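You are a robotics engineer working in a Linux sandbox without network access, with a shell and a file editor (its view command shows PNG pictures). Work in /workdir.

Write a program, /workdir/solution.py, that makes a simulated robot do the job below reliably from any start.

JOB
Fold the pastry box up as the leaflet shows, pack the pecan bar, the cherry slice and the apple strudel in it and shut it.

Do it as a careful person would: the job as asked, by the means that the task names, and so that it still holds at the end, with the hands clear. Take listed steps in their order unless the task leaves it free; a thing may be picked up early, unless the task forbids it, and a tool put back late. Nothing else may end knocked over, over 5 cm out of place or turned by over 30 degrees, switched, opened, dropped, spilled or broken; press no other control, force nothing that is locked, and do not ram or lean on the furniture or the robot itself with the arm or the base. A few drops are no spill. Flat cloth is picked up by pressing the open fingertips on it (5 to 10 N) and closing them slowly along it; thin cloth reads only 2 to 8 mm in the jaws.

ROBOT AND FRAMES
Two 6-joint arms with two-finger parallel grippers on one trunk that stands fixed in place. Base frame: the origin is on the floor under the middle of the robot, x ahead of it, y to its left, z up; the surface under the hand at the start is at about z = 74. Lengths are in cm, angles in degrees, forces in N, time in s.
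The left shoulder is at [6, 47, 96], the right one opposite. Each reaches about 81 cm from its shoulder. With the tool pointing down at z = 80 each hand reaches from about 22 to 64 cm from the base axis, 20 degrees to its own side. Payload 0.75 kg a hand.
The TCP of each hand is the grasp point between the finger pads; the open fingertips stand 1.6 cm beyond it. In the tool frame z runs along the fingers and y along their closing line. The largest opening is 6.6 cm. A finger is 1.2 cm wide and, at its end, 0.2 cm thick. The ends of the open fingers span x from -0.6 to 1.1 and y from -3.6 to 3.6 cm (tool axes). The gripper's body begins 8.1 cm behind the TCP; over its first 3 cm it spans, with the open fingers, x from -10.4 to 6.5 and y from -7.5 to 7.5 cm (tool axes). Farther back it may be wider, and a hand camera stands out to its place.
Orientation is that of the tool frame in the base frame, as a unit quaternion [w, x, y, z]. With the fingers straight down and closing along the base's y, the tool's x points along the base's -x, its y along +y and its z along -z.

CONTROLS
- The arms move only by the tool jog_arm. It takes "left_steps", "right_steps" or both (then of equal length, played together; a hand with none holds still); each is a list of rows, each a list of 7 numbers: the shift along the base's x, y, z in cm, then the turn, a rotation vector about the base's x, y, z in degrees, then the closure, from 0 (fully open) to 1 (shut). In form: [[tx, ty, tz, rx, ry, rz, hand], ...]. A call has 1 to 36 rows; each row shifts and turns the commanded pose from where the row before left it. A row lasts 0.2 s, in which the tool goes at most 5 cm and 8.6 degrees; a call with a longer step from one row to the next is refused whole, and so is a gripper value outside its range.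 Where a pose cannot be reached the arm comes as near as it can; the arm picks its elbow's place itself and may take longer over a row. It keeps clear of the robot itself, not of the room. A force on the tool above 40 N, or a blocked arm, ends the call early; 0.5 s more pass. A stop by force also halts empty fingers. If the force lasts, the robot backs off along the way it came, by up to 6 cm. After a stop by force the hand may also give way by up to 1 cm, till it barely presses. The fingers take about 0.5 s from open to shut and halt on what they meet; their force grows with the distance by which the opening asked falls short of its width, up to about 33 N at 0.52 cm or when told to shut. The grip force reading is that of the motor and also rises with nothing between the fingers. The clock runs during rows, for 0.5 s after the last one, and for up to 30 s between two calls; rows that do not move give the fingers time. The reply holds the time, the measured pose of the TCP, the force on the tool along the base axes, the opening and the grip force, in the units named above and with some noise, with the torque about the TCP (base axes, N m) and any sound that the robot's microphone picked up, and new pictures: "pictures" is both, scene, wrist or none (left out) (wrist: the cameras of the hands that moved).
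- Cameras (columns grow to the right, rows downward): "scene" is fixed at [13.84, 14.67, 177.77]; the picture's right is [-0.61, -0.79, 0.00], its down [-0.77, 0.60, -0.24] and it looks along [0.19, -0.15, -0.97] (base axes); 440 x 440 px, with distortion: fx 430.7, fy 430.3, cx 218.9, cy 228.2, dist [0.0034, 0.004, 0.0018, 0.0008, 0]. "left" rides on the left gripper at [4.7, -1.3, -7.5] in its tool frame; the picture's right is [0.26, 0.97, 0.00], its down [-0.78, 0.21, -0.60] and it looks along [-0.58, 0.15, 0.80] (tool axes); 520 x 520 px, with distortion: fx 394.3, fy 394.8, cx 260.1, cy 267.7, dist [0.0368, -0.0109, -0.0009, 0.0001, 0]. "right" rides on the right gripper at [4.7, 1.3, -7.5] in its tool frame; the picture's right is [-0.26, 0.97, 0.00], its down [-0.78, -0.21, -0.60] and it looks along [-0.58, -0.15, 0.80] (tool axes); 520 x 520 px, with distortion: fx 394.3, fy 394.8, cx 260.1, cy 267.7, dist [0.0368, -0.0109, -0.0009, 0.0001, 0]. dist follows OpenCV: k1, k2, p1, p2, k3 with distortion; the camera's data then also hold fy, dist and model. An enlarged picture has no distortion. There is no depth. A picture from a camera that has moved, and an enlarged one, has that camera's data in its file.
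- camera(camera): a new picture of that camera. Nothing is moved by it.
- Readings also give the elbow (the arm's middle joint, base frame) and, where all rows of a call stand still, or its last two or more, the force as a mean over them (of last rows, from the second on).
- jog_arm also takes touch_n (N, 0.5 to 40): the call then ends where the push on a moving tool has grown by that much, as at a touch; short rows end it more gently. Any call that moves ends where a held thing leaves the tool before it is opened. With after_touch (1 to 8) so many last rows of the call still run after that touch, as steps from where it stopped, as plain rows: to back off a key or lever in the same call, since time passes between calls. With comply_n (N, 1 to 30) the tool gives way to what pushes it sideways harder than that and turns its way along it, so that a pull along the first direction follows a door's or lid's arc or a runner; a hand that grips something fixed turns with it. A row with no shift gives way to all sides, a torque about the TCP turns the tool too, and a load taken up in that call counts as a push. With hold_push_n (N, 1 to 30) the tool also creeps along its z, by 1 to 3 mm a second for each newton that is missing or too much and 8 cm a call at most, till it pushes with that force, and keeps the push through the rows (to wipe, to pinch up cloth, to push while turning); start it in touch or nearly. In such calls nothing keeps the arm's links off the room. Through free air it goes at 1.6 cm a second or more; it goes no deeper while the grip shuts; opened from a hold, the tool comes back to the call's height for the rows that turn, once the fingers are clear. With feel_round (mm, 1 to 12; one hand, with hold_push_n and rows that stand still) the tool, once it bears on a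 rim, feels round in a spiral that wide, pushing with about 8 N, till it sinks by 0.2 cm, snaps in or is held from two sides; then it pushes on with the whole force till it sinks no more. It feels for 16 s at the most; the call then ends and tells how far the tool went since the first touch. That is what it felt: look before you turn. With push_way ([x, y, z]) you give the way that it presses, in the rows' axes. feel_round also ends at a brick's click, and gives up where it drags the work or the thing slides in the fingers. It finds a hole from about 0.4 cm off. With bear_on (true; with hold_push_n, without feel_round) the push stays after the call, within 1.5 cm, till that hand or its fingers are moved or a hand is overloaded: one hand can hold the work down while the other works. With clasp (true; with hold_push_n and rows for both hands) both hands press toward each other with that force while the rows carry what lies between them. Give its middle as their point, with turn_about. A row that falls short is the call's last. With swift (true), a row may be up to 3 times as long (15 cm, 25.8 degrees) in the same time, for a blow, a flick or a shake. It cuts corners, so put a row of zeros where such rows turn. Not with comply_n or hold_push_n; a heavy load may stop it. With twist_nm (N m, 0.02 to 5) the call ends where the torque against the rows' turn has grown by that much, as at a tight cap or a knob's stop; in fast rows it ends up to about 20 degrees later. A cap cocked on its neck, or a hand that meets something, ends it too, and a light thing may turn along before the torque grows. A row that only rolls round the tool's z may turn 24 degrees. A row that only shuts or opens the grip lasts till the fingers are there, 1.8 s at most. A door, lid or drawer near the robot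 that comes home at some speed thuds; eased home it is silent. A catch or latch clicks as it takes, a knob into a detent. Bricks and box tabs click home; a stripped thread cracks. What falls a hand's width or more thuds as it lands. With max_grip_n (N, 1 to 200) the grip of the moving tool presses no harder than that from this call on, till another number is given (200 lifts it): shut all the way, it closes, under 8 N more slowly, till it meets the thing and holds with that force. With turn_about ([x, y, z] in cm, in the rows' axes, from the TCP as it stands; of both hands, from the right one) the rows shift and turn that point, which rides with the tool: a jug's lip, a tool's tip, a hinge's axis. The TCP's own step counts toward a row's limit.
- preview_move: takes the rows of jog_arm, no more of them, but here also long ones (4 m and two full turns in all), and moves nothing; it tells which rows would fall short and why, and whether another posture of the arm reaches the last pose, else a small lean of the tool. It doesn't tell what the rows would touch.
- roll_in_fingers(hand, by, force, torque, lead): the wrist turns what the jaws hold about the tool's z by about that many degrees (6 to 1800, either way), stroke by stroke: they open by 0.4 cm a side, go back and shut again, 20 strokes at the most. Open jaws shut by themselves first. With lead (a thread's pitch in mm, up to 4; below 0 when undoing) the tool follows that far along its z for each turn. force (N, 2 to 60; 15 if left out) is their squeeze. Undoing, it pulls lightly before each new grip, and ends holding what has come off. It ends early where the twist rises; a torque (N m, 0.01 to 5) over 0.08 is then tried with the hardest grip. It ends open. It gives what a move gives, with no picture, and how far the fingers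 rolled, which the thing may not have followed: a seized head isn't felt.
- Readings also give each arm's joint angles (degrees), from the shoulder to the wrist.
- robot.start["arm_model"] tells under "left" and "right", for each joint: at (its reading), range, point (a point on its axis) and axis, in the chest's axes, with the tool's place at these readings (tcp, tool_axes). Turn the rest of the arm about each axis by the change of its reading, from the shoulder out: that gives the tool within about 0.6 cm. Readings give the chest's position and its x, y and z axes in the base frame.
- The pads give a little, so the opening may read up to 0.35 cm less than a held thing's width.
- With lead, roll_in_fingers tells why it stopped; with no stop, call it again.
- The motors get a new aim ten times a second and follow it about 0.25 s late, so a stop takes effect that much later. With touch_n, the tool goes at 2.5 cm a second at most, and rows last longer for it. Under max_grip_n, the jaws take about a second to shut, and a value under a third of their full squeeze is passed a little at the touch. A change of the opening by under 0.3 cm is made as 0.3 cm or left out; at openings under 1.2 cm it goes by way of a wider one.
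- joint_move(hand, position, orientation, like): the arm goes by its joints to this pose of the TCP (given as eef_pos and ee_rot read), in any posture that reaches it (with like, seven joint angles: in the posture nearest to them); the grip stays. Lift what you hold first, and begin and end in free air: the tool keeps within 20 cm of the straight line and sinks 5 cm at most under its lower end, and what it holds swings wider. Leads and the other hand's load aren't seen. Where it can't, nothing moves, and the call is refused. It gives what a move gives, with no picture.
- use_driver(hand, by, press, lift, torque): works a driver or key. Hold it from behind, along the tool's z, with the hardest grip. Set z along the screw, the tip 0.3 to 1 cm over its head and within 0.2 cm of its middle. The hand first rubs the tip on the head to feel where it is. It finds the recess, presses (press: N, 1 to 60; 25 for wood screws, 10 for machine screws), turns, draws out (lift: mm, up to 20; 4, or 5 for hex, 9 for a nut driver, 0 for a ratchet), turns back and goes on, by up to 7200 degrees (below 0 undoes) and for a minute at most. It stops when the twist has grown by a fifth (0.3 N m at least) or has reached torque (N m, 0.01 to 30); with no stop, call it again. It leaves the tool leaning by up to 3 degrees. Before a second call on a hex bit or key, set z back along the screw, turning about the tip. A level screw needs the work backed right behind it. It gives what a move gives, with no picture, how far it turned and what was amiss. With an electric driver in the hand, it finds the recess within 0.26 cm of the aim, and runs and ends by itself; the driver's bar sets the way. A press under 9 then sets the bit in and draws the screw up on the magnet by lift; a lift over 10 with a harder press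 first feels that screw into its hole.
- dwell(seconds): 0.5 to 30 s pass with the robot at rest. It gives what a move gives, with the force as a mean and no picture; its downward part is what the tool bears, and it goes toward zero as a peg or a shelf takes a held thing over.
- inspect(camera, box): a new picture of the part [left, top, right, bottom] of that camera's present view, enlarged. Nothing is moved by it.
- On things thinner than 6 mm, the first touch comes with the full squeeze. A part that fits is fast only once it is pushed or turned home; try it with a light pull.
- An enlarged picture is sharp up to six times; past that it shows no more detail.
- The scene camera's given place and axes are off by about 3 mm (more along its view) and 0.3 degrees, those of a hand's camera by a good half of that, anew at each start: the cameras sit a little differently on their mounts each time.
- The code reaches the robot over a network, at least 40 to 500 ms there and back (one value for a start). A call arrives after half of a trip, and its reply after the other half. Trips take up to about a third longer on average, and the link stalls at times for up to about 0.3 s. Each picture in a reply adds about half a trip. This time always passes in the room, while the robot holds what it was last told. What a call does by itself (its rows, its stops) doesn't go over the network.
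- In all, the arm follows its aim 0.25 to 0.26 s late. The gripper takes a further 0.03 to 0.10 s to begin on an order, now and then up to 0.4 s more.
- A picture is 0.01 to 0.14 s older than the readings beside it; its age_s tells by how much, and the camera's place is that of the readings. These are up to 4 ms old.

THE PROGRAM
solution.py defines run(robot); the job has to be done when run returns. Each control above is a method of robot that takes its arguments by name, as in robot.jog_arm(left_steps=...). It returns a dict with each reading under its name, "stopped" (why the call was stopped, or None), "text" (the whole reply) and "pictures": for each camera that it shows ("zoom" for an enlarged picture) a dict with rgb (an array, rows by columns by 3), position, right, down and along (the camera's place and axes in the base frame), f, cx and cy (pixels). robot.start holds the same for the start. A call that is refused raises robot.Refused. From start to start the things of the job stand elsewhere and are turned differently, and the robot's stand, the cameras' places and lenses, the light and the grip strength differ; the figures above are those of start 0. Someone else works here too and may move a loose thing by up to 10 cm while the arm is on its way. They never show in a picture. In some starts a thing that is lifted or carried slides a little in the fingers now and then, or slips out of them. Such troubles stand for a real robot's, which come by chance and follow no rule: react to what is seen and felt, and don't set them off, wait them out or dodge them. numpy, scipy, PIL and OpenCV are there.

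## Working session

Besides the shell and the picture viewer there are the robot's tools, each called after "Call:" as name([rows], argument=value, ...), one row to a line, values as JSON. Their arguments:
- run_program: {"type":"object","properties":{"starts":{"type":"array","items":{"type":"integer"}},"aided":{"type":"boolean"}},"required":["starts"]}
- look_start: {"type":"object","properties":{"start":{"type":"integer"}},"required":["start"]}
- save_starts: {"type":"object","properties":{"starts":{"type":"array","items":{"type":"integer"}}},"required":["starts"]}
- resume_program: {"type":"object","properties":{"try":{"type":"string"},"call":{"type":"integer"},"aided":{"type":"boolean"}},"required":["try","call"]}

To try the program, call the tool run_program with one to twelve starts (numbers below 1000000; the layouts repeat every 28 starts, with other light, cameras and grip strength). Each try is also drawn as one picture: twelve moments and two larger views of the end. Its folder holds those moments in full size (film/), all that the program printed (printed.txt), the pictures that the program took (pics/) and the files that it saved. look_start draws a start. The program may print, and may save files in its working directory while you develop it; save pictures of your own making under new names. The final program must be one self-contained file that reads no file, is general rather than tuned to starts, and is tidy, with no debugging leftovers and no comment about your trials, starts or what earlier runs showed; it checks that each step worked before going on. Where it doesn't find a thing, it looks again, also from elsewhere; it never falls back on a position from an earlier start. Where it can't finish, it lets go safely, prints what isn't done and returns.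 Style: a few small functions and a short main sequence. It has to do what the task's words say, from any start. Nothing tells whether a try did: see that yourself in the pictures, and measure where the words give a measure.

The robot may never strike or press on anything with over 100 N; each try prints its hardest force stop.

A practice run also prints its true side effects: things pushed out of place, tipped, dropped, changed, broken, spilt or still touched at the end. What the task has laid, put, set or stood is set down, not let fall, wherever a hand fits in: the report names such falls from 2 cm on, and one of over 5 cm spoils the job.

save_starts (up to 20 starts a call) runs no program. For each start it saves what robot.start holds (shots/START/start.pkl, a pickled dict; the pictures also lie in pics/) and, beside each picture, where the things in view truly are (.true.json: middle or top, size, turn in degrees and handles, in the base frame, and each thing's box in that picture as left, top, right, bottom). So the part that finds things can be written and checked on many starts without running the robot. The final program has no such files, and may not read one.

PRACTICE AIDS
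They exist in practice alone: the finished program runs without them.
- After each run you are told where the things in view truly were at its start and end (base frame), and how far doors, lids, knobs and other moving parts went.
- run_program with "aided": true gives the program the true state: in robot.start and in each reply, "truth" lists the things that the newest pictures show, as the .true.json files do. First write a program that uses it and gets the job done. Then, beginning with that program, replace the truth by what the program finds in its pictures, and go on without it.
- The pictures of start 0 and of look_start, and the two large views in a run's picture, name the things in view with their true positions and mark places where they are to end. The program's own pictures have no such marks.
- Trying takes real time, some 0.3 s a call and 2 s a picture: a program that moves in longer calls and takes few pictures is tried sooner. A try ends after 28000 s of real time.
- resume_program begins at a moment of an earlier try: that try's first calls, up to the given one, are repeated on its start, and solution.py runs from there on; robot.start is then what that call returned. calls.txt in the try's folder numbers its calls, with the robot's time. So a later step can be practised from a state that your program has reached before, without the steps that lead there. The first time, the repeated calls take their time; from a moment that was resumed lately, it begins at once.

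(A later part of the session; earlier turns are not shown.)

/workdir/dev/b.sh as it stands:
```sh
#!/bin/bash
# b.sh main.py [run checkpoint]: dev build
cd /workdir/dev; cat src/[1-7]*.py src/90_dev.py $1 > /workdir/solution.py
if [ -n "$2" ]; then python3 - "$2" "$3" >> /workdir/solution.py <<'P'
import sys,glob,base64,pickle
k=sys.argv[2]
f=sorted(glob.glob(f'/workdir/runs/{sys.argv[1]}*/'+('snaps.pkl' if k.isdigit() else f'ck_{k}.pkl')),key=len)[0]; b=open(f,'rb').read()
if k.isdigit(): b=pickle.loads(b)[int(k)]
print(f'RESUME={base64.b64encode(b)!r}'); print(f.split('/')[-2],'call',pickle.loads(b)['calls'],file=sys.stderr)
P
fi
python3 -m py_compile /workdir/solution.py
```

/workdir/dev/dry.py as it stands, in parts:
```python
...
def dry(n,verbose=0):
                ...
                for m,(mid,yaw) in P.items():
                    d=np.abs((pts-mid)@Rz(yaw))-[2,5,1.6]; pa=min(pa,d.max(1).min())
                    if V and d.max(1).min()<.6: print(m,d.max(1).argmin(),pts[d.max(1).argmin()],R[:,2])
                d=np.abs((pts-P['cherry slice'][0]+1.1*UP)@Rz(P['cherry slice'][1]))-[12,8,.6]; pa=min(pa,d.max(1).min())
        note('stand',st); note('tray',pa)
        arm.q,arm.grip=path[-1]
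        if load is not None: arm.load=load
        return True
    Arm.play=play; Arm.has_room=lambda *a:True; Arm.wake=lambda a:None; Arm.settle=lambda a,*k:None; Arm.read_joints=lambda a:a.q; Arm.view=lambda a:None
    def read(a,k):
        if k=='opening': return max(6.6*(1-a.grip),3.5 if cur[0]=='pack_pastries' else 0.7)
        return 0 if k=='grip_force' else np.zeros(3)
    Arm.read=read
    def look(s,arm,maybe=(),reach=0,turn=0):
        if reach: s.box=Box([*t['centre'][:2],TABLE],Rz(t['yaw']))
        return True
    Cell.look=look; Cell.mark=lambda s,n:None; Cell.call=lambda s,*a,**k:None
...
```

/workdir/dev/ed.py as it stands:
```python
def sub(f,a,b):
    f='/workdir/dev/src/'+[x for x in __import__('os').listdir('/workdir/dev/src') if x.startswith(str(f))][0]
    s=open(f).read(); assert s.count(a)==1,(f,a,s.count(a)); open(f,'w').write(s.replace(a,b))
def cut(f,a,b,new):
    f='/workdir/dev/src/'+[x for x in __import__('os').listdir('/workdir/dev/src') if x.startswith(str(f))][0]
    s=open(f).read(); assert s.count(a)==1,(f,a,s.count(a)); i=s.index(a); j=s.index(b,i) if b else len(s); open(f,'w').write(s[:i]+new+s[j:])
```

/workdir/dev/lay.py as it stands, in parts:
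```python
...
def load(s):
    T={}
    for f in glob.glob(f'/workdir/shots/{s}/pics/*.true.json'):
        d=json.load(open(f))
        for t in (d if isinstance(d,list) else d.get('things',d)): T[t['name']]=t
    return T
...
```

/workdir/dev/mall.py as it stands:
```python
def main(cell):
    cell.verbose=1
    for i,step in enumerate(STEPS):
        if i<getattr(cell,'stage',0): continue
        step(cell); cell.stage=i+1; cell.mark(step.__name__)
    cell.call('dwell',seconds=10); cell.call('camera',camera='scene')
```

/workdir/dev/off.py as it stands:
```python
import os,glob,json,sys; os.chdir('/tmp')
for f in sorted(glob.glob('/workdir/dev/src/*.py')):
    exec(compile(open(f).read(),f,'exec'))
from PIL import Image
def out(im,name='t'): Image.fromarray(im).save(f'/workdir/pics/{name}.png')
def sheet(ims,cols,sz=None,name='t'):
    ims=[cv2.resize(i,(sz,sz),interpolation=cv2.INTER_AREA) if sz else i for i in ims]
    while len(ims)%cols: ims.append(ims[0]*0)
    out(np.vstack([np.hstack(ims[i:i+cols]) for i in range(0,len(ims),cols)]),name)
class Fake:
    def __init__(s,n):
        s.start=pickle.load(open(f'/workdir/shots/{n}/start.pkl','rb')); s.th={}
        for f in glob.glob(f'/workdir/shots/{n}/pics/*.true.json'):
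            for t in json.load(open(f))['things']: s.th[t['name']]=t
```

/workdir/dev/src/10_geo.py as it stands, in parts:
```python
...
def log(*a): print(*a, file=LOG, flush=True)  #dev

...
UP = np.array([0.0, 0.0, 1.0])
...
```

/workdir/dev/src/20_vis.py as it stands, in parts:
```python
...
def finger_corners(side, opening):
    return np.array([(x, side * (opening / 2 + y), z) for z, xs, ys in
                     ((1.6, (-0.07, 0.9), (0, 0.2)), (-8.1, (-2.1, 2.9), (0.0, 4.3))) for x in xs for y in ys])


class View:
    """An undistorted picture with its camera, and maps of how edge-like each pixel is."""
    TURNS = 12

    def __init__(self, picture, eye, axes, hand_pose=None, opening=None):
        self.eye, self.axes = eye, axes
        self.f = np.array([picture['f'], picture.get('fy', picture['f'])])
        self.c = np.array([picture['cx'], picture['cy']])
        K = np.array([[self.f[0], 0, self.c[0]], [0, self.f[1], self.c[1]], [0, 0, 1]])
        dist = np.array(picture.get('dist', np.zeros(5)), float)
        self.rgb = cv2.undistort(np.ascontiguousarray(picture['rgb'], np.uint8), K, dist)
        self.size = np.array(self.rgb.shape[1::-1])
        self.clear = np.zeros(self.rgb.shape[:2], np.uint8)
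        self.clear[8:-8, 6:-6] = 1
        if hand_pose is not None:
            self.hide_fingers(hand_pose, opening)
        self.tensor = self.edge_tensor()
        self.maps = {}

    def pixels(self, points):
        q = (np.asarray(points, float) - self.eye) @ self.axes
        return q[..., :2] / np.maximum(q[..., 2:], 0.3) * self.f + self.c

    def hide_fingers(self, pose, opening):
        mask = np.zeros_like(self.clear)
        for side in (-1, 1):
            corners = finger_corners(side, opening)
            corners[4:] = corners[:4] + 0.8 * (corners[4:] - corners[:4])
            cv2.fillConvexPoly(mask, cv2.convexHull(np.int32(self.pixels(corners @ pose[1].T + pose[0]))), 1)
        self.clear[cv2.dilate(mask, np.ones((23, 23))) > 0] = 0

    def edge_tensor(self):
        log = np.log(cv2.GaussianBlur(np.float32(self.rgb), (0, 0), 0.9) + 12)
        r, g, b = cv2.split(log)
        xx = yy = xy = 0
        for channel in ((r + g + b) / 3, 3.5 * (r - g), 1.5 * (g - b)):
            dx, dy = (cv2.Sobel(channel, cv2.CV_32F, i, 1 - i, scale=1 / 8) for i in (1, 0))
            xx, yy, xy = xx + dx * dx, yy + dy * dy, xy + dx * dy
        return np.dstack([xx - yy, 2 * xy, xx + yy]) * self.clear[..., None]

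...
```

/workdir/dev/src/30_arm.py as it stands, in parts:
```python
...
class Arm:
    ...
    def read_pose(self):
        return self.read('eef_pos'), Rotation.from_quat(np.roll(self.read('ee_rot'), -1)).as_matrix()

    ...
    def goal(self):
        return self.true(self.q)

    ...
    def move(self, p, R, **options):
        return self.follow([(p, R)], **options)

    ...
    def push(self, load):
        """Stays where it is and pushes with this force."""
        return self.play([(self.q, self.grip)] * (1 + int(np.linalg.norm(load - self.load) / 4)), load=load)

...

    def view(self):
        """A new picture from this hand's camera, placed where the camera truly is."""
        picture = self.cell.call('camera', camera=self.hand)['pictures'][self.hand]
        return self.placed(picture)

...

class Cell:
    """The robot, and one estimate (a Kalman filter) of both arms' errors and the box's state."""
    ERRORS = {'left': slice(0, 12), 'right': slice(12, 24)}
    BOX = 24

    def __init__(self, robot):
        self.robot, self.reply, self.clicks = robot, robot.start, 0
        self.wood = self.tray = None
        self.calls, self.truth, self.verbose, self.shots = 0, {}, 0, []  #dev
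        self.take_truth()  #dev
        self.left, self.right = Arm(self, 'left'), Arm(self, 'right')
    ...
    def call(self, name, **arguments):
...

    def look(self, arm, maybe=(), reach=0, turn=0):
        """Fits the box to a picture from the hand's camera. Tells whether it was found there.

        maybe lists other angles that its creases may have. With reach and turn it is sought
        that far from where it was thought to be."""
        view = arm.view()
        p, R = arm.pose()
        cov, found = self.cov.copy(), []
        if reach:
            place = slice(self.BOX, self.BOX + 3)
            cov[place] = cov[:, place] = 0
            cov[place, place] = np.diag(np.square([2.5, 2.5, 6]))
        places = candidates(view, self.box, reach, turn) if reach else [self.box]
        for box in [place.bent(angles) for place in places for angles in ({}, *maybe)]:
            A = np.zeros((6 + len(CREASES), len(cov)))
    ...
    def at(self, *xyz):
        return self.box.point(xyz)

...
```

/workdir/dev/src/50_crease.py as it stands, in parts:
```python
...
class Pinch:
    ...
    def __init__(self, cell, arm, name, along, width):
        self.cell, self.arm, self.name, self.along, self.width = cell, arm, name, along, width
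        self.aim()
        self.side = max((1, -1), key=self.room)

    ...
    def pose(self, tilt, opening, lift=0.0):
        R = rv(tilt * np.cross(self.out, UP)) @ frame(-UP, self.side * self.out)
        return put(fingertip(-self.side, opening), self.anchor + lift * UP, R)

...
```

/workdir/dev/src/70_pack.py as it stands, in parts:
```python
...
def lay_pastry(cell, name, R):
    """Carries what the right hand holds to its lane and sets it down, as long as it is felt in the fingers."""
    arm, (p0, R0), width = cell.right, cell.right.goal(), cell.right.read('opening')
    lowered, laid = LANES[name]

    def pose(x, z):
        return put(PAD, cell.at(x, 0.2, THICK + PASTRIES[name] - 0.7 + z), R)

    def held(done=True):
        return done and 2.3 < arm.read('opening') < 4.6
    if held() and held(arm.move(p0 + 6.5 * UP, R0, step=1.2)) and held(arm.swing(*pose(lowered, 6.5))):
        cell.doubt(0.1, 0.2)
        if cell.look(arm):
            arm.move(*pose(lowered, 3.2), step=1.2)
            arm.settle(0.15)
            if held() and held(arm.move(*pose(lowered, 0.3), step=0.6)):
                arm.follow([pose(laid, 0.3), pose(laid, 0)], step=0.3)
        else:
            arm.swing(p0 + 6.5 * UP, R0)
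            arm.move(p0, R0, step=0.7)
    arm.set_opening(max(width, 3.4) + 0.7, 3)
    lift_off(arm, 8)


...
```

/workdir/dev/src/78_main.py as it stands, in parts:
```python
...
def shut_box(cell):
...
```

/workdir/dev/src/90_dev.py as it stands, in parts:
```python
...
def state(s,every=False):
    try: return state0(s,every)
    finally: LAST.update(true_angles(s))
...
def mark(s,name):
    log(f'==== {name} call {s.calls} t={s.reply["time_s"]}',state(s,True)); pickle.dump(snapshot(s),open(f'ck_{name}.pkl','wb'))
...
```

```bash
cd /workdir/dev; ./b.sh mall.py; python3 dry.py 2>&1 | cut -c1-220 | sed -E 's/\([^)]*\) //g' | awk 'NF>1'; cd ../runs; awk '/==== crease_lid/,/==== pack/' 083_start10/log.txt | sed -E 's/\[[-0-9, ]*\] step \[[^]]*\]//; s/(top|inner|front|L.E|R.E|flap)=[^ ]* ?//g' | cut -c1-170 | sed -n '6,62p'; awk '/==== crease_lid/,/==== pack/' 083_start19/log.txt | sed -E 's/\[[-0-9, ]*\] step \[[^]]*\]//; s/(top|inner|front|L.E|R.E|flap)=[^ ]* ?//g' | cut -c1-170 | sed -n '17,32p'
```

```text
7 lee:take_pastry=5.1 
12 lee:creaseright wing=3.7 lee:fold_earinner=5.0 tray:lift_front=0.5 
13 lee:creaseright wing=3.7 lee:fold_earinner=5.0 
19 lee:creaseright wing=2.9 lee:fold_earinner=3.4 tray:lift_front=-0.2 
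   spot pecan bar 0.76 [ 35.75 -29.75] 156 err [0.5 0.6] 1 z75.6 tilt0
728r -8.7,-34.9,19.2 e0.0,-0.3,0.1 F8,4,0 w6.60/0   
   spot pecan bar 0.85 [ 35.75 -29.75] 156 err [0.5 0.6] 1 z75.6 tilt0
730r -3.4,-27.9,9.3 e-0.1,-0.1,-0.1 F-6,-5,1 w6.60/0   
731r -3.4,-27.9,9.0 e-0.0,-0.1,-0.1 F-4,-3,2 w6.60/0   
   spot pecan bar 0.88 [ 35.75 -30.25] 156 err [0.5 0.1] 1 z75.6 tilt0
733r -5.6,-32.8,4.9 e-0.3,0.2,-0.2 F6,6,-4 w5.98/0   
734r -5.3,-33.0,5.1 e-0.0,-0.1,-0.0 F0,1,-6 w5.98/0   
735r -5.0,-33.1,1.5 e0.2,-0.2,-0.1 F-3,-1,3 w5.98/0   
736r -5.1,-33.2,1.4 e0.2,-0.3,-0.2 F-0,1,4 w3.67/5   
737r -5.1,-33.1,8.0 e0.2,-0.2,-0.0 F0,1,-7 w3.67/5   
738r 3.5,-3.4,8.2 e-0.3,-3.7,0.3 F-8,-10,0 w3.67/6   
739r 4.5,0.1,8.4 e0.6,-0.4,0.4 F-8,-9,-0 w3.67/5   
   look FAILED 0.34 [63, 67, 61, 67]
741r -4.3,-29.6,7.9 e1.1,3.1,-0.1 F7,7,-4 w3.67/5   
742r -5.0,-33.0,8.0 e0.2,-0.1,-0.1 F6,6,-6 w3.67/6   
743r -5.1,-33.2,1.5 e0.2,-0.3,-0.1 F-1,-0,2 w3.67/5   
744r -5.0,-33.2,1.5 e0.2,-0.3,-0.1 F0,2,2 w4.35/0   
745r -5.0,-33.2,1.5 e0.2,-0.3,-0.1 F-0,0,2 w4.35/0   
746r -4.9,-33.1,9.5 e0.3,-0.2,-0.0 F0,-0,-4 w4.35/0   
747r -4.9,-33.1,12.3 e0.4,-0.2,-0.1 F1,-1,-5 w4.35/0   
748r -8.1,-35.3,19.2 e0.2,-0.2,0.1 F4,3,-1 w4.35/0   
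749r -8.2,-35.3,19.2 e0.2,-0.2,0.1 F7,4,-1 w6.56/0   
   spot pecan bar 0.85 [ 36.14 -29.82] 156 err [0.5 0.6] 0 z75.6 tilt0
751r -3.9,-6.6,18.5 e0.3,-0.4,0.2 F-10,-12,-3 w6.56/0   
752   look56 q=0.62 241  err [0.3 0.5 0.4] 
753r -2.5,-27.9,9.7 e0.3,-0.1,0.3 F4,4,1 w6.56/0   
754r -2.5,-28.0,9.2 e0.4,-0.2,0.1 F0,2,3 w6.56/0   
   spot pecan bar 0.88 [ 35.89 -30.57] 156 err [ 0.3 -0.2] 0 z75.6 tilt0
756r -4.6,-33.1,5.1 e0.3,-0.2,0.0 F7,7,-3 w5.85/0   
757r -4.7,-33.2,5.1 e0.2,-0.4,0.0 F7,6,-4 w5.85/0   
758r -4.9,-33.0,5.1 e0.0,-0.1,-0.0 F-6,-5,2 w5.85/0   
759r -5.0,-32.9,1.5 e-0.1,-0.0,-0.1 F-3,-2,3 w5.85/0   
760r -4.8,-32.8,1.4 e0.1,0.1,-0.2 F-1,-2,3 w3.74/2   
761r -5.0,-32.8,7.9 e-0.1,0.0,-0.2 F1,0,-6 w3.74/2   
762r 2.9,-3.0,8.2 e-0.9,-3.3,0.3 F-8,-9,0 w3.74/2   
763r 3.9,0.4,8.2 e0.0,-0.1,0.3 F-10,-11,0 w3.74/2   
   look FAILED 0.36 [74, 77, 72, 73]
765r -4.5,-29.3,8.0 e0.5,3.4,-0.1 F7,5,-5 w3.74/2   
766r -5.3,-32.9,7.9 e-0.4,-0.0,-0.2 F6,5,-5 w3.74/2   
767r -5.3,-33.0,1.5 e-0.4,-0.1,-0.1 F1,1,2 w3.74/2   
768r -5.3,-33.0,1.5 e-0.4,-0.1,-0.1 F1,0,2 w4.42/0   
769r -5.3,-33.0,1.5 e-0.4,-0.1,-0.1 F-0,-1,4 w4.42/0   
770r -5.2,-32.9,9.5 e-0.3,-0.0,-0.1 F1,0,-5 w4.42/0   
771r -5.3,-33.0,12.2 e-0.4,-0.1,-0.1 F-0,-0,-5 w4.42/0   
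772r -8.8,-34.9,19.1 e-0.2,-0.0,-0.0 F5,3,-0 w4.42/0   
773r -8.8,-35.0,19.1 e-0.2,-0.0,0.0 F6,5,0 w6.60/0   
   spot pecan bar 0.85 [ 35.52 -30.12] 156 err [0.3 0.5] 1 z75.6 tilt0
775r -4.5,-6.3,18.3 e-0.3,-0.1,0.0 F-8,-12,-2 w6.60/0   
776   look58 q=0.57 205  err [0.3 0.5 0.3] 
777r -3.8,-28.2,9.4 e-0.3,0.0,0.0 F6,7,-2 w6.60/0   
   spot pecan bar 0.89 [ 35.77 -30.37] 156 err [0.6 0.2] 1 z75.6 tilt0
779r -5.5,-33.2,5.0 e-0.3,-0.0,-0.0 F6,6,-4 w5.92/0   
780r -5.3,-33.3,4.9 e-0.2,-0.1,-0.1 F-5,-4,2 w5.92/0   
781r -5.2,-33.2,5.1 e-0.0,-0.1,0.0 F-4,-3,2 w5.92/0   
782r -5.1,-33.2,1.6 e0.1,-0.1,0.1 F-1,-1,3 w5.92/0   
783r -5.1,-33.3,1.5 e0.1,-0.1,-0.0 F0,0,5 w3.67/4   
751r -2.1,-17.9,5.1 e0.1,-0.0,0.0 F-3,-5,4 w5.95/0   
752r -2.2,-17.9,1.6 e-0.0,0.0,-0.0 F-3,-4,4 w5.95/0   
753r -2.2,-17.8,1.5 e-0.0,0.0,-0.1 F-3,-3,2 w3.65/5   
754r -2.3,-17.8,7.9 e-0.1,0.0,-0.2 F0,-0,-6 w3.65/5   
755r 3.6,0.5,8.2 e-0.3,-0.0,0.2 F-7,-12,-0 w3.65/5   
   look FAILED 0.34 [73, 69, 75, 73]
757r -2.1,-18.0,8.0 e0.1,-0.1,-0.2 F5,8,-6 w3.65/5   
758r -2.2,-18.2,1.5 e-0.0,-0.3,-0.1 F-4,-6,6 w3.65/5   
759r -2.2,-18.1,1.4 e0.0,-0.3,-0.2 F-2,-4,3 w4.35/0   
760r -2.2,-18.1,1.4 e0.0,-0.2,-0.2 F-2,-4,2 w4.35/0   
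761r -2.1,-17.9,9.7 e0.1,-0.1,0.1 F0,1,-5 w4.35/0   
762r -2.1,-17.7,12.7 e0.1,0.1,0.2 F-1,1,-4 w4.35/0   
763r -4.1,-21.4,18.8 e-0.0,-0.0,-0.3 F-5,-10,-2 w4.35/0   
764r -4.1,-21.4,18.8 e-0.1,-0.0,-0.3 F-6,-8,-2 w6.55/0   
   spot pecan bar 0.79 [34.75 -9.76] 166 err [-0.2  0. ] 1 z75.6 tilt0
766r -3.5,-7.7,17.9 e-0.2,-0.0,-0.0 F-7,-17,-3 w6.55/0   
```

```bash
cd /workdir/dev; python3 - <<'E'
from ed import *
sub(20,'''        if hand_pose is not None:
            self.hide_fingers(hand_pose, opening)
''','''        for corners in hidden:
            mask = cv2.fillConvexPoly(np.zeros_like(self.clear), cv2.convexHull(np.int32(self.pixels(corners))), 1)
            self.clear[cv2.dilate(mask, np.ones((23, 23))) > 0] = 0
''')
sub(20,"def __init__(self, picture, eye, axes, hand_pose=None, opening=None):","def __init__(self, picture, eye, axes, hidden):")
sub(20,'''and maps of how edge-like each pixel is."""''','''and maps of how edge-like each pixel is.

    What lies behind the hidden things, each given by its corners, is left out."""''')
cut(20,"    def hide_fingers","    def edge_tensor","")
sub(20,"((1.6, (-0.07, 0.9), (0, 0.2)), (-8.1, (-2.1, 2.9), (0.0, 4.3)))","((1.6, (-0.07, 0.9), (0, 0.2)), (-6.2, (-1.7, 2.5), (0, 3.5)))")
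cut(30,"    def view(self):","\n\nclass Cell",'''    def view(self, held=None):
        """A new picture from this hand's camera, placed where the camera truly is. held: corners of what it holds."""
        picture = self.cell.call('camera', camera=self.hand)['pictures'][self.hand]
        (p0, R0), (p, R) = self.read_pose(), self.pose()
        eye = p + R @ (R0.T @ (picture['position'] - p0) + self.errors[9:])
        axes = R @ R0.T @ np.column_stack([picture['right'], picture['down'], picture['along']])
        fingers = [finger_corners(side, self.read('opening')) @ R.T + p for side in (-1, 1)]
        return View(picture, eye, axes, fingers + ([] if held is None else [held]))
''')
sub(30,"def look(self, arm, maybe=(), reach=0, turn=0):","def look(self, arm, maybe=(), reach=0, turn=0, held=None):")
sub(30,"        view = arm.view()\n","        view = arm.view(held)\n")
sub(70,"        if cell.look(arm):\n","        corners = [cell.at(lowered + x, y, z) for x in (-2.1, 2.1) for y in (-6, 6) for z in (6.5, 9.5)]\n        if cell.look(arm, held=np.array(corners)):\n")
E
sed -i 's/def look(s,arm,maybe=(),reach=0,turn=0)/def look(s,arm,maybe=(),reach=0,turn=0,held=None)/; s/Arm.view=lambda a:None/Arm.view=lambda a,h=None:None/' dry.py
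cat > m1.py <<'E'
def main(cell):
    cell.verbose=1
    global lift_off
    lo=lift_off
    def slow(arm,height=9):
        if height!=14: return lo(arm,height)
        cell.mark('pressed')
        arm.push(np.zeros(3))
        for i in range(10):
            p,R=arm.goal(); arm.move(p+(0.25 if i<6 else 1)*UP,R,rest=3)
        lo(arm,9)
        for i in range(3): cell.call('dwell',seconds=10); cell.call('camera',camera='scene'); log(state(cell,True))
    lift_off=slow
    shut_box(cell)
E
./b.sh m1.py 083_start2 pack_pastries; grep -n "finger_corners" src/* dry.py | cut -c1-80
```

```text
src/20_vis.py:163:def finger_corners(side, opening):
src/30_arm.py:175:        fingers = [finger_corners(side, self.read('opening')) 
dry.py:20:            p,R=arm.true(q); w=6.6*(1-g); pts=np.vstack([body]+[finger083_start2 call 823
```

Call:
resume_program(try="083_start2", call=823, aided=true)

```text
start 2: the program ran to its end; ended at 1747 s after 72 calls; force stops 0; side effects: none; picture: runs/084_start2/film.png
truly, at the start (base frame, cm): pastry box middle [39.3, 11.8, 74.1], turned -11.0 degrees; pecan bar middle [43.8, -25.0, 75.6], turned 165.0 degrees; pastry box inside top [39.3, 11.9, 74.3], turned -11.0 degrees; cherry slice middle [36.6, -23.2, 75.5], turned 165.0 degrees; apple strudel middle [29.5, -21.4, 75.8], turned 163.0 degrees; baking tray middle [36.6, -23.2, 74.5], turned 166.0 degrees; pastry box left front ear middle [26.7, 2.6, 74.1], turned to -0.0 degrees (shut 90.0, open 0.0); pastry box left side middle [28.8, 13.8, 74.1], turned to 0.0 degrees (shut 90.0, open 0.0); pastry box front wall middle [37.2, 0.8, 74.1], turned to -0.0 degrees (shut 90.0, open 0.0); pastry box wall top middle [36.7, -1.7, 74.1], turned to -0.0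 degrees (shut 90.0, open 0.0); pastry box inner wall middle [36.2, -4.2, 74.1], turned to -0.0 degrees (shut 90.0, open 0.0); pastry box left back ear middle [31.0, 24.7, 74.1], turned to 0.0 degrees (shut 90.0, open 0.0); pastry box right front ear middle [47.6, -1.5, 74.1], turned to -0.0 degrees (shut 90.0, open 0.0); pastry box back wall middle [41.4, 22.7, 74.1], turned to -0.0 degrees (shut 90.0, open 0.0); pastry box right side middle [49.8, 9.7, 74.1], turned to 0.0 degrees (shut 90.0, open 0.0); pastry box right back ear middle [51.9, 20.7, 74.1], turned to 0.0 degrees (shut 90.0, open 0.0)
truly, at the end (base frame, cm): pastry box middle [41.9, 2.5, 74.1], turned 2.0 degrees; pastry box left lid wing middle [33.5, 9.8, 85.6], turned to 87.6 degrees (shut 90.0, open 0.0); pastry box lid middle [41.5, 11.8, 85.8], turned to 54.8 degrees (shut 90.0, open 0.0); pastry box lid flap middle [41.6, 7.8, 93.2], turned to 93.5 degrees (shut 90.0, open 0.0); baking tray middle [36.6, -23.2, 74.5], turned 166.0 degrees; pastry box right lid wing middle [49.6, 10.4, 85.6], turned to 86.4 degrees (shut 90.0, open 0.0); pastry box left back ear middle [35.6, 10.8, 76.4], turned to 88.9 degrees (shut 90.0, open 0.0); pastry box back wall middle [41.5, 12.8, 75.9], turned to 51.4 degrees (shut 90.0, open 0.0); pastry box left front ear middle [36.6, -6.3, 76.4], turned to 89.6 degrees (shut 90.0, open 0.0); pastry box wall top middle [42.2, -6.1, 78.7], turned to 83.9 degrees (shut 90.0, open 0.0); pastry box front wall middle [42.2, -6.5, 76.4], turned to 89.4 degrees (shut 90.0, open 0.0); pastry box inner wall middle [42.2, -5.8, 76.5], turned to 95.1 degrees (shut 90.0, open 0.0); pastry box left side middle [33.4, 2.1, 76.4], turned to 89.5 degrees (shut 90.0, open 0.0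); pastry box right front ear middle [47.8, -5.9, 76.4], turned to 89.6 degrees (shut 90.0, open 0.0)
truly, parts that move: pastry box left front ear turns from 90 (shut) to 0 (open) degrees: -0 at the start, -0.4 to 172 on the way, 89.6 at the end; pastry box left side turns from 90 (shut) to 0 (open) degrees: 0 at the start, 0 to 128.3 on the way, 89.5 at the end; pastry box front wall turns from 90 (shut) to 0 (open) degrees: -0 at the start, -0.1 to 92.7 on the way, 89.4 at the end; pastry box wall top turns from 90 (shut) to 0 (open) degrees: -0 at the start, -0 to 84.1 on the way, 83.9 at the end; pastry box inner wall turns from 90 (shut) to 0 (open) degrees: -0 at the start, -0 to 122.7 on the way, 95.1 at the end; pastry box left back ear turns from 90 (shut) to 0 (open) degrees: 0 at the start, -0.4 to 172 on the way, 88.9 at the end; pastry box right front ear turns from 90 (shut) to 0 (open) degrees: -0 at the start, -0 to 172 on the way, 89.6 at the end; pastry box back wall turns from 90 (shut) to 0 (open) degrees: -0 at the start, -1.5 to 90.8 on the way, 51.4 at the end
```

```bash
cd /workdir/runs; cat $(ls -d * | tail -1)/log.txt | sed -E 's/\[[-0-9, ]*\] step \[[^]]*\]//; s/(top|inner|front|L.E|R.E)=[^ ]* ?//g' | cut -c1-190
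```

```text
824r -4.4,-6.3,18.2 e0.1,-0.3,-0.1 F-10,-13,-2 w6.60/0  flap=93.5 left=88.8 LW=88.6 right=88.8 RW=86.3 @41.9,2.4,2 
825   look59 q=0.62 222  err [ 0.1  0.1 -0.4] 
826r -13.0,-36.2,26.5 e0.4,-0.1,0.1 F7,4,1 w6.60/0   
827l -4.3,24.9,25.1 e0.0,-0.0,-0.2 F-7,5,-2 w6.60/0   
828   look60 q=0.62 197  err [ 0.1  0.1 -0.2] 
829l 8.0,22.4,7.4 e-0.1,-0.0,-0.2 F1,0,4 w6.60/0   
830l 7.8,22.4,7.1 e-0.2,0.0,-0.5 F-2,-0,2 w3.60/0   
831l 7.9,22.4,1.5 e-0.1,-0.0,-0.2 F-7,2,4 w3.60/0   
832l 8.0,22.4,1.6 e-0.1,-0.0,-0.2 F8,-3,-5 w3.60/0   
833l 8.0,22.5,1.7 e-0.1,0.1,-0.1 F7,-2,-6 w3.60/0   
834l 8.1,22.5,1.7 e0.0,0.1,-0.1 F-1,-1,-6 w3.60/0   
835l 8.3,22.3,2.1 e0.2,-0.0,0.3 F7,-2,0 w0.25/8  RW=84.4 
836l 8.3,22.4,2.1 e0.2,-0.0,0.3 F0,-1,-4 w3.55/0   
837r 0.2,-8.5,13.2 e0.2,0.0,0.2 F-8,-6,2 w6.60/0   
838r 0.5,-8.4,13.2 e0.4,0.1,0.1 F-6,-3,0 w0.20/0   
839r 0.4,-8.4,6.2 e0.4,0.1,0.2 F2,0,3 w0.20/0   
840r 0.1,-8.5,5.9 e0.1,-0.0,-0.1 F6,4,-4 w0.20/0   
841r -0.0,-8.6,5.1 e-0.0,-0.1,0.1 F-2,-3,6 w0.20/0   
842r 0.0,-8.5,5.0 e0.0,-0.0,0.0 F-6,-5,14 w0.09/0  
843l 8.2,22.3,7.5 e0.1,-0.0,0.0 F7,-3,-4 w3.55/0   
844l -7.8,22.6,7.7 e0.2,0.2,0.1 F6,-2,-5 w3.55/0  
845l -7.9,22.7,7.7 e0.2,0.3,0.1 F7,-1,-5 w3.55/0   
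846l -7.9,22.7,1.8 e0.1,0.3,0.0 F-4,2,4 w3.55/0   
847l -7.9,22.5,1.8 e0.1,0.1,0.0 F-3,2,4 w3.55/0   
848l -8.1,22.3,1.8 e-0.0,-0.1,-0.0 F-4,2,3 w3.55/0   
849l -8.1,22.2,1.8 e-0.0,-0.2,-0.0 F-3,2,5 w0.25/7  LW=85.1 
850l -8.1,9.5,13.4 e-0.0,0.3,-0.3 F-5,12,-1 w0.25/8  lid=6.9 LW=84.8 
851l -8.5,9.1,13.5 e-0.4,-0.1,-0.2 F-5,11,0 w3.95/0  back=16.2 
==== raised call 851 t=1627.4 back=16.2 lid=6.9 flap=93.5 left=88.9 LW=84.8 right=88.9 RW=84.4 @41.8,2.5,2
852l -8.5,9.1,13.5 e-0.4,-0.1,-0.2 F-6,10,0 w3.95/0   
853l -8.5,9.0,17.3 e-0.4,-0.2,-0.4 F2,-1,-4 w3.95/0   
854l -1.2,33.2,18.0 e-0.9,-3.2,0.0 F9,1,-2 w3.95/0   
855l 0.0,36.0,18.2 e0.0,-0.2,0.1 F7,3,-4 w3.95/0   
856l -0.1,35.9,18.2 e-0.1,-0.3,0.1 F6,1,-3 w0.20/0   
857l 0.1,13.5,13.0 e0.1,4.7,5.1 F-6,3,3 w0.20/0  back=69.2 lid=6.5 
858l 0.0,9.0,7.9 e0.0,0.1,0.2 F-6,5,2 w0.20/0  back=90.7 lid=7.1 
859l 0.6,8.0,7.8 e0.6,0.6,0.2 F-6,8,4 w0.20/0  lid=21.9 
860l 0.6,7.3,7.7 e0.6,0.8,0.1 F-6,10,2 w0.20/0  lid=32.1 
861l 0.7,5.4,7.7 e0.7,0.7,0.2 F-7,10,4 w0.21/0  lid=50.1 RW=85.8 
862l 0.4,2.7,7.6 e0.4,0.3,0.3 F-5,7,4 w0.20/0  lid=66.3 LW=86.8 RW=86.8 
863l 0.3,0.3,7.3 e0.3,0.1,0.3 F-5,8,3 w0.20/0  lid=74.5 
864r 0.0,-8.1,5.4 e0.0,-0.0,-0.1 F-2,-3,7 w1.08/0  flap=103.1 
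865l 0.5,-1.3,6.6 e0.5,0.2,0.5 F-4,7,5 w0.21/0  lid=80.6 flap=110.3 
866r 0.0,-8.1,5.4 e0.0,-0.0,-0.1 F-1,-2,1 w1.10/0  flap=111.0 
867r 0.1,-16.1,13.1 e0.1,0.0,-0.3 F9,5,-5 w1.20/0  lid=81.2 flap=95.5 
868l -0.2,-2.7,4.9 e-0.2,-0.2,0.1 F-5,5,6 w0.20/0  lid=90.4 flap=93.5 left=89.2 LW=87.5 right=89.2 RW=87.5 
869l -0.2,-2.7,4.6 e-0.2,-0.2,-0.2 F-0,2,8 w0.20/0  lid=91.6 left=89.5 right=89.5 
==== pressed call 869 t=1670.8 back=90.7 lid=91.6 flap=93.5 left=89.5 LW=87.6 right=89.5 RW=87.6 @41.9,2.5,2
870l -0.2,-2.7,4.7 e-0.2,-0.2,-0.1 F-2,2,1 w0.20/0   
871l -0.2,-2.7,4.9 e-0.1,-0.2,-0.1 F4,-4,-6 w0.20/0   
872l -0.2,-2.8,5.4 e-0.2,-0.2,0.1 F4,-3,-6 w0.20/0  lid=89.8 
873l -0.2,-2.8,5.8 e-0.2,-0.3,0.2 F5,-4,-6 w0.20/0  lid=88.2 
874l -0.2,-2.8,6.0 e-0.2,-0.3,0.2 F6,-7,-5 w0.20/0  lid=87.1 
875l -0.3,-2.8,6.2 e-0.2,-0.3,0.1 F2,-3,-5 w0.20/0   
876l -0.2,-2.8,6.3 e-0.2,-0.3,-0.1 F2,-3,-6 w0.20/0  lid=86.6 
877l -0.3,-2.7,7.2 e-0.3,-0.2,-0.1 F0,-2,-6 w0.20/0  lid=83.0 
878l -0.3,-2.8,8.2 e-0.3,-0.3,-0.1 F1,-0,-6 w0.20/0  lid=79.0 
879l -0.4,-2.8,9.3 e-0.3,-0.3,-0.0 F1,-2,-6 w0.20/0  lid=75.3 
880l -0.4,-2.7,10.3 e-0.4,-0.2,-0.0 F0,-2,-5 w0.20/0  lid=72.0 
881l -0.4,-2.8,10.3 e-0.4,-0.3,0.0 F0,-2,-5 w0.20/0   
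882l -0.3,-2.7,19.2 e-0.3,-0.2,-0.1 F1,-2,-5 w0.20/0  lid=54.8 RW=86.4 
back=90.7 lid=54.8 flap=93.5 left=89.5 LW=87.6 right=89.5 RW=86.4 @41.9,2.5,2
back=90.7 lid=54.8 flap=93.5 left=89.5 LW=87.6 right=89.5 RW=86.4 @41.9,2.5,2
back=90.7 lid=54.8 flap=93.5 left=89.5 LW=87.6 right=89.5 RW=86.4 @41.9,2.5,2
889r -13.4,-36.1,26.3 e0.1,-0.1,-0.1 F8,3,1 w1.20/0  
890l -5.2,6.2,22.4 e-0.3,-0.2,0.0 F-5,8,-2 w0.20/0  back=51.4 
891l -5.2,6.2,22.4 e-0.3,-0.2,0.0 F-2,4,0 w6.59/0   
892   look61 q=0.68 236  err [ 0.3 -0.1  0.2] flap=95±1(94) RW=88±6(86)
893l -0.0,7.8,22.4 e-0.5,-0.3,0.0 F-10,12,-4 w6.59/0   
894   look62 q=0.71 199  err [ 0.2 -0.1  0.2] flap=95±1(94) RW=88±6(86)
895l -11.6,31.7,26.6 e-0.3,-0.4,0.2 F5,-4,0 w6.59/0   
==== end call 895 t 1746.7 back=51.4 lid=54.8 flap=93.5 left=89.5 LW=87.6 right=89.5 RW=86.4 @41.9,2.5,2
```

```bash
cd /workdir/dev; cat > wings.py <<'E'
import sys,glob,pickle,numpy as np
for d in sorted(glob.glob(f'/workdir/runs/{sys.argv[1]}*')):
    try: S=pickle.load(open(d+'/snaps.pkl','rb'))
    except Exception: continue
    out=[];last=None
    for c in sorted(S):
        s=pickle.loads(S[c]); a=s['box'][2]; t=s['truth']
        if a['left wing']<60: continue
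        g=lambda n:t.get(n,{}).get('now',np.nan)
        cur=(round(a['left wing'],1),round(a['right wing'],1))
        if cur!=last and c-1 in s['shots']: out.append(f"{c}: L{cur[0]}({g('left lid wing')}) R{cur[1]}({g('right lid wing')})")
        last=cur
    print(d.split('/')[-1],' | '.join([o for i,o in enumerate(out) if i<2 or float(o.split(' R')[1].split('(')[0])>60][:7]))
E
python3 wings.py 083; grep -hE "a4[34] ask.*[LR]W=1" ../runs/083_start{2,10,19,3,12}/log.txt | cut -c1-110
```

```text
083_start1 689: L86.7(85.8) R-0.0(0.1) | 691: L86.5(85.8) R-0.0(0.1)
083_start10 618: L82.6(82.6) R-0.0(0.1) | 620: L82.3(82.6) R-0.0(0.1) | 722: L89.9(89.5) R83.7(84.5) | 788: L89.9(89.5) R83.6(84.5) | 840: L89.9(89.5) R83.5(84.5) | 858: L89.9(89.5) R83.6(84.5)
083_start12 622: L86.9(86.7) R-0.0(0.1) | 650: L86.9(86.5) R19.5(17.9) | 702: L86.8(86.5) R86.4(86.1) | 706: L86.8(86.5) R86.2(86.1) | 731: L86.9(86.5) R86.1(86.1) | 753: L86.9(86.5) R86.0(86.1)
083_start19 652: L85.8(84.9) R-0.0(0.1) | 679: L85.8(84.7) R15.8(15.8) | 735: L85.3(84.7) R84.1(83.7) | 739: L85.3(84.7) R84.0(83.7) | 768: L85.3(84.7) R83.8(83.7) | 801: L85.3(84.7) R83.7(83.7) | 842: L85.3(84.7) R83.6(83.7)
083_start2 645: L88.6(88.7) R-0.0(0.1) | 647: L88.7(88.7) R-0.0(0.1) | 726: L89.2(88.6) R86.2(86.4) | 745: L89.2(88.6) R86.1(86.4) | 777: L89.2(88.6) R86.2(86.4) | 786: L89.2(88.6) R86.1(86.4) | 875: L87.4(87.6) R88.1(86.4)
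083_start3 618: L85.3(85.7) R0.0(0.1) | 643: L85.4(85.6) R24.0(20.4) | 699: L85.7(85.5) R85.7(86.9) | 703: L85.7(85.5) R85.8(86.9) | 727: L85.7(85.5) R85.9(86.9)
083_start4 
083_start7 
636l -5.5,23.0,0.7 e0.3,0.0,-0.1 F-3,-2,25 w1.30/0 a43 ask1.4 goal1.5 LW=154.4 
717l 5.3,22.9,0.8 e-0.4,-0.1,-0.0 F6,-0,29 w1.36/0 a43 ask1.4 goal1.5 RW=152.1 
609l -6.0,22.8,0.9 e-0.1,-0.2,0.1 F-7,0,23 w1.22/0 a43 ask1.3 goal1.4 LW=147.5 
610l -5.9,22.8,0.8 e-0.2,-0.2,0.2 F-8,1,25 w1.19/0 a44 ask1.3 goal1.4 LW=149.7 
634l -5.3,23.1,0.9 e0.2,0.0,-0.0 F-6,-0,21 w1.33/0 a43 ask1.5 goal1.6 LW=155.5 
635l -5.3,23.1,0.8 e-0.0,0.0,0.2 F-10,2,26 w1.26/0 a44 ask1.4 goal1.5 LW=157.0 
713l 5.6,22.8,0.9 e-0.2,-0.2,0.1 F2,0,34 w1.29/0 a43 ask1.4 goal1.5 RW=150.3 
714l 5.6,22.8,0.9 e-0.0,-0.2,0.2 F3,1,28 w1.26/0 a44 ask1.3 goal1.4 RW=150.7 
643l -6.2,23.1,0.5 e-0.2,0.1,-0.3 F-5,0,22 w1.20/0 a43 ask1.3 goal1.4 LW=149.5 
644l -6.2,23.1,0.5 e-0.4,0.1,-0.2 F-5,1,26 w1.12/0 a44 ask1.2 goal1.3 LW=151.6 
725l 5.2,22.9,0.5 e-0.6,-0.1,-0.2 F-0,-1,31 w1.29/0 a43 ask1.4 goal1.5 RW=147.1 
726l 5.2,22.9,0.5 e-0.4,-0.1,-0.1 F4,-1,27 w1.14/0 a44 ask1.3 goal1.4 RW=148.1 
609l -5.6,22.9,0.8 e0.2,-0.1,-0.1 F0,-4,24 w1.36/0 a43 ask1.4 goal1.5 LW=151.6 
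610l -5.6,22.9,0.8 e0.0,-0.1,0.1 F-7,-0,27 w1.38/0 a44 ask1.4 goal1.5 LW=151.0 
690l 5.5,23.0,0.7 e-0.4,-0.0,-0.1 F10,-2,26 w1.10/0 a43 ask1.4 goal1.5 RW=155.1 
691l 5.5,23.0,0.7 e-0.1,-0.0,0.1 F8,-2,30 w1.16/0 a44 ask1.3 goal1.4 RW=153.5 
613l -5.9,22.9,0.8 e-0.0,-0.1,-0.1 F-5,-1,22 w1.28/0 a43 ask1.4 goal1.5 LW=150.0 
614l -5.9,22.9,0.7 e-0.2,-0.0,0.0 F-6,0,25 w1.20/0 a44 ask1.3 goal1.4 LW=152.6 
693l 5.7,23.1,0.7 e-0.1,0.1,-0.1 F-3,2,36 w1.24/0 a43 ask1.4 goal1.5 RW=150.0 
694l 5.6,23.1,0.7 e-0.0,0.1,0.0 F-3,2,29 w1.24/0 a44 ask1.3 goal1.4 RW=150.6 
```

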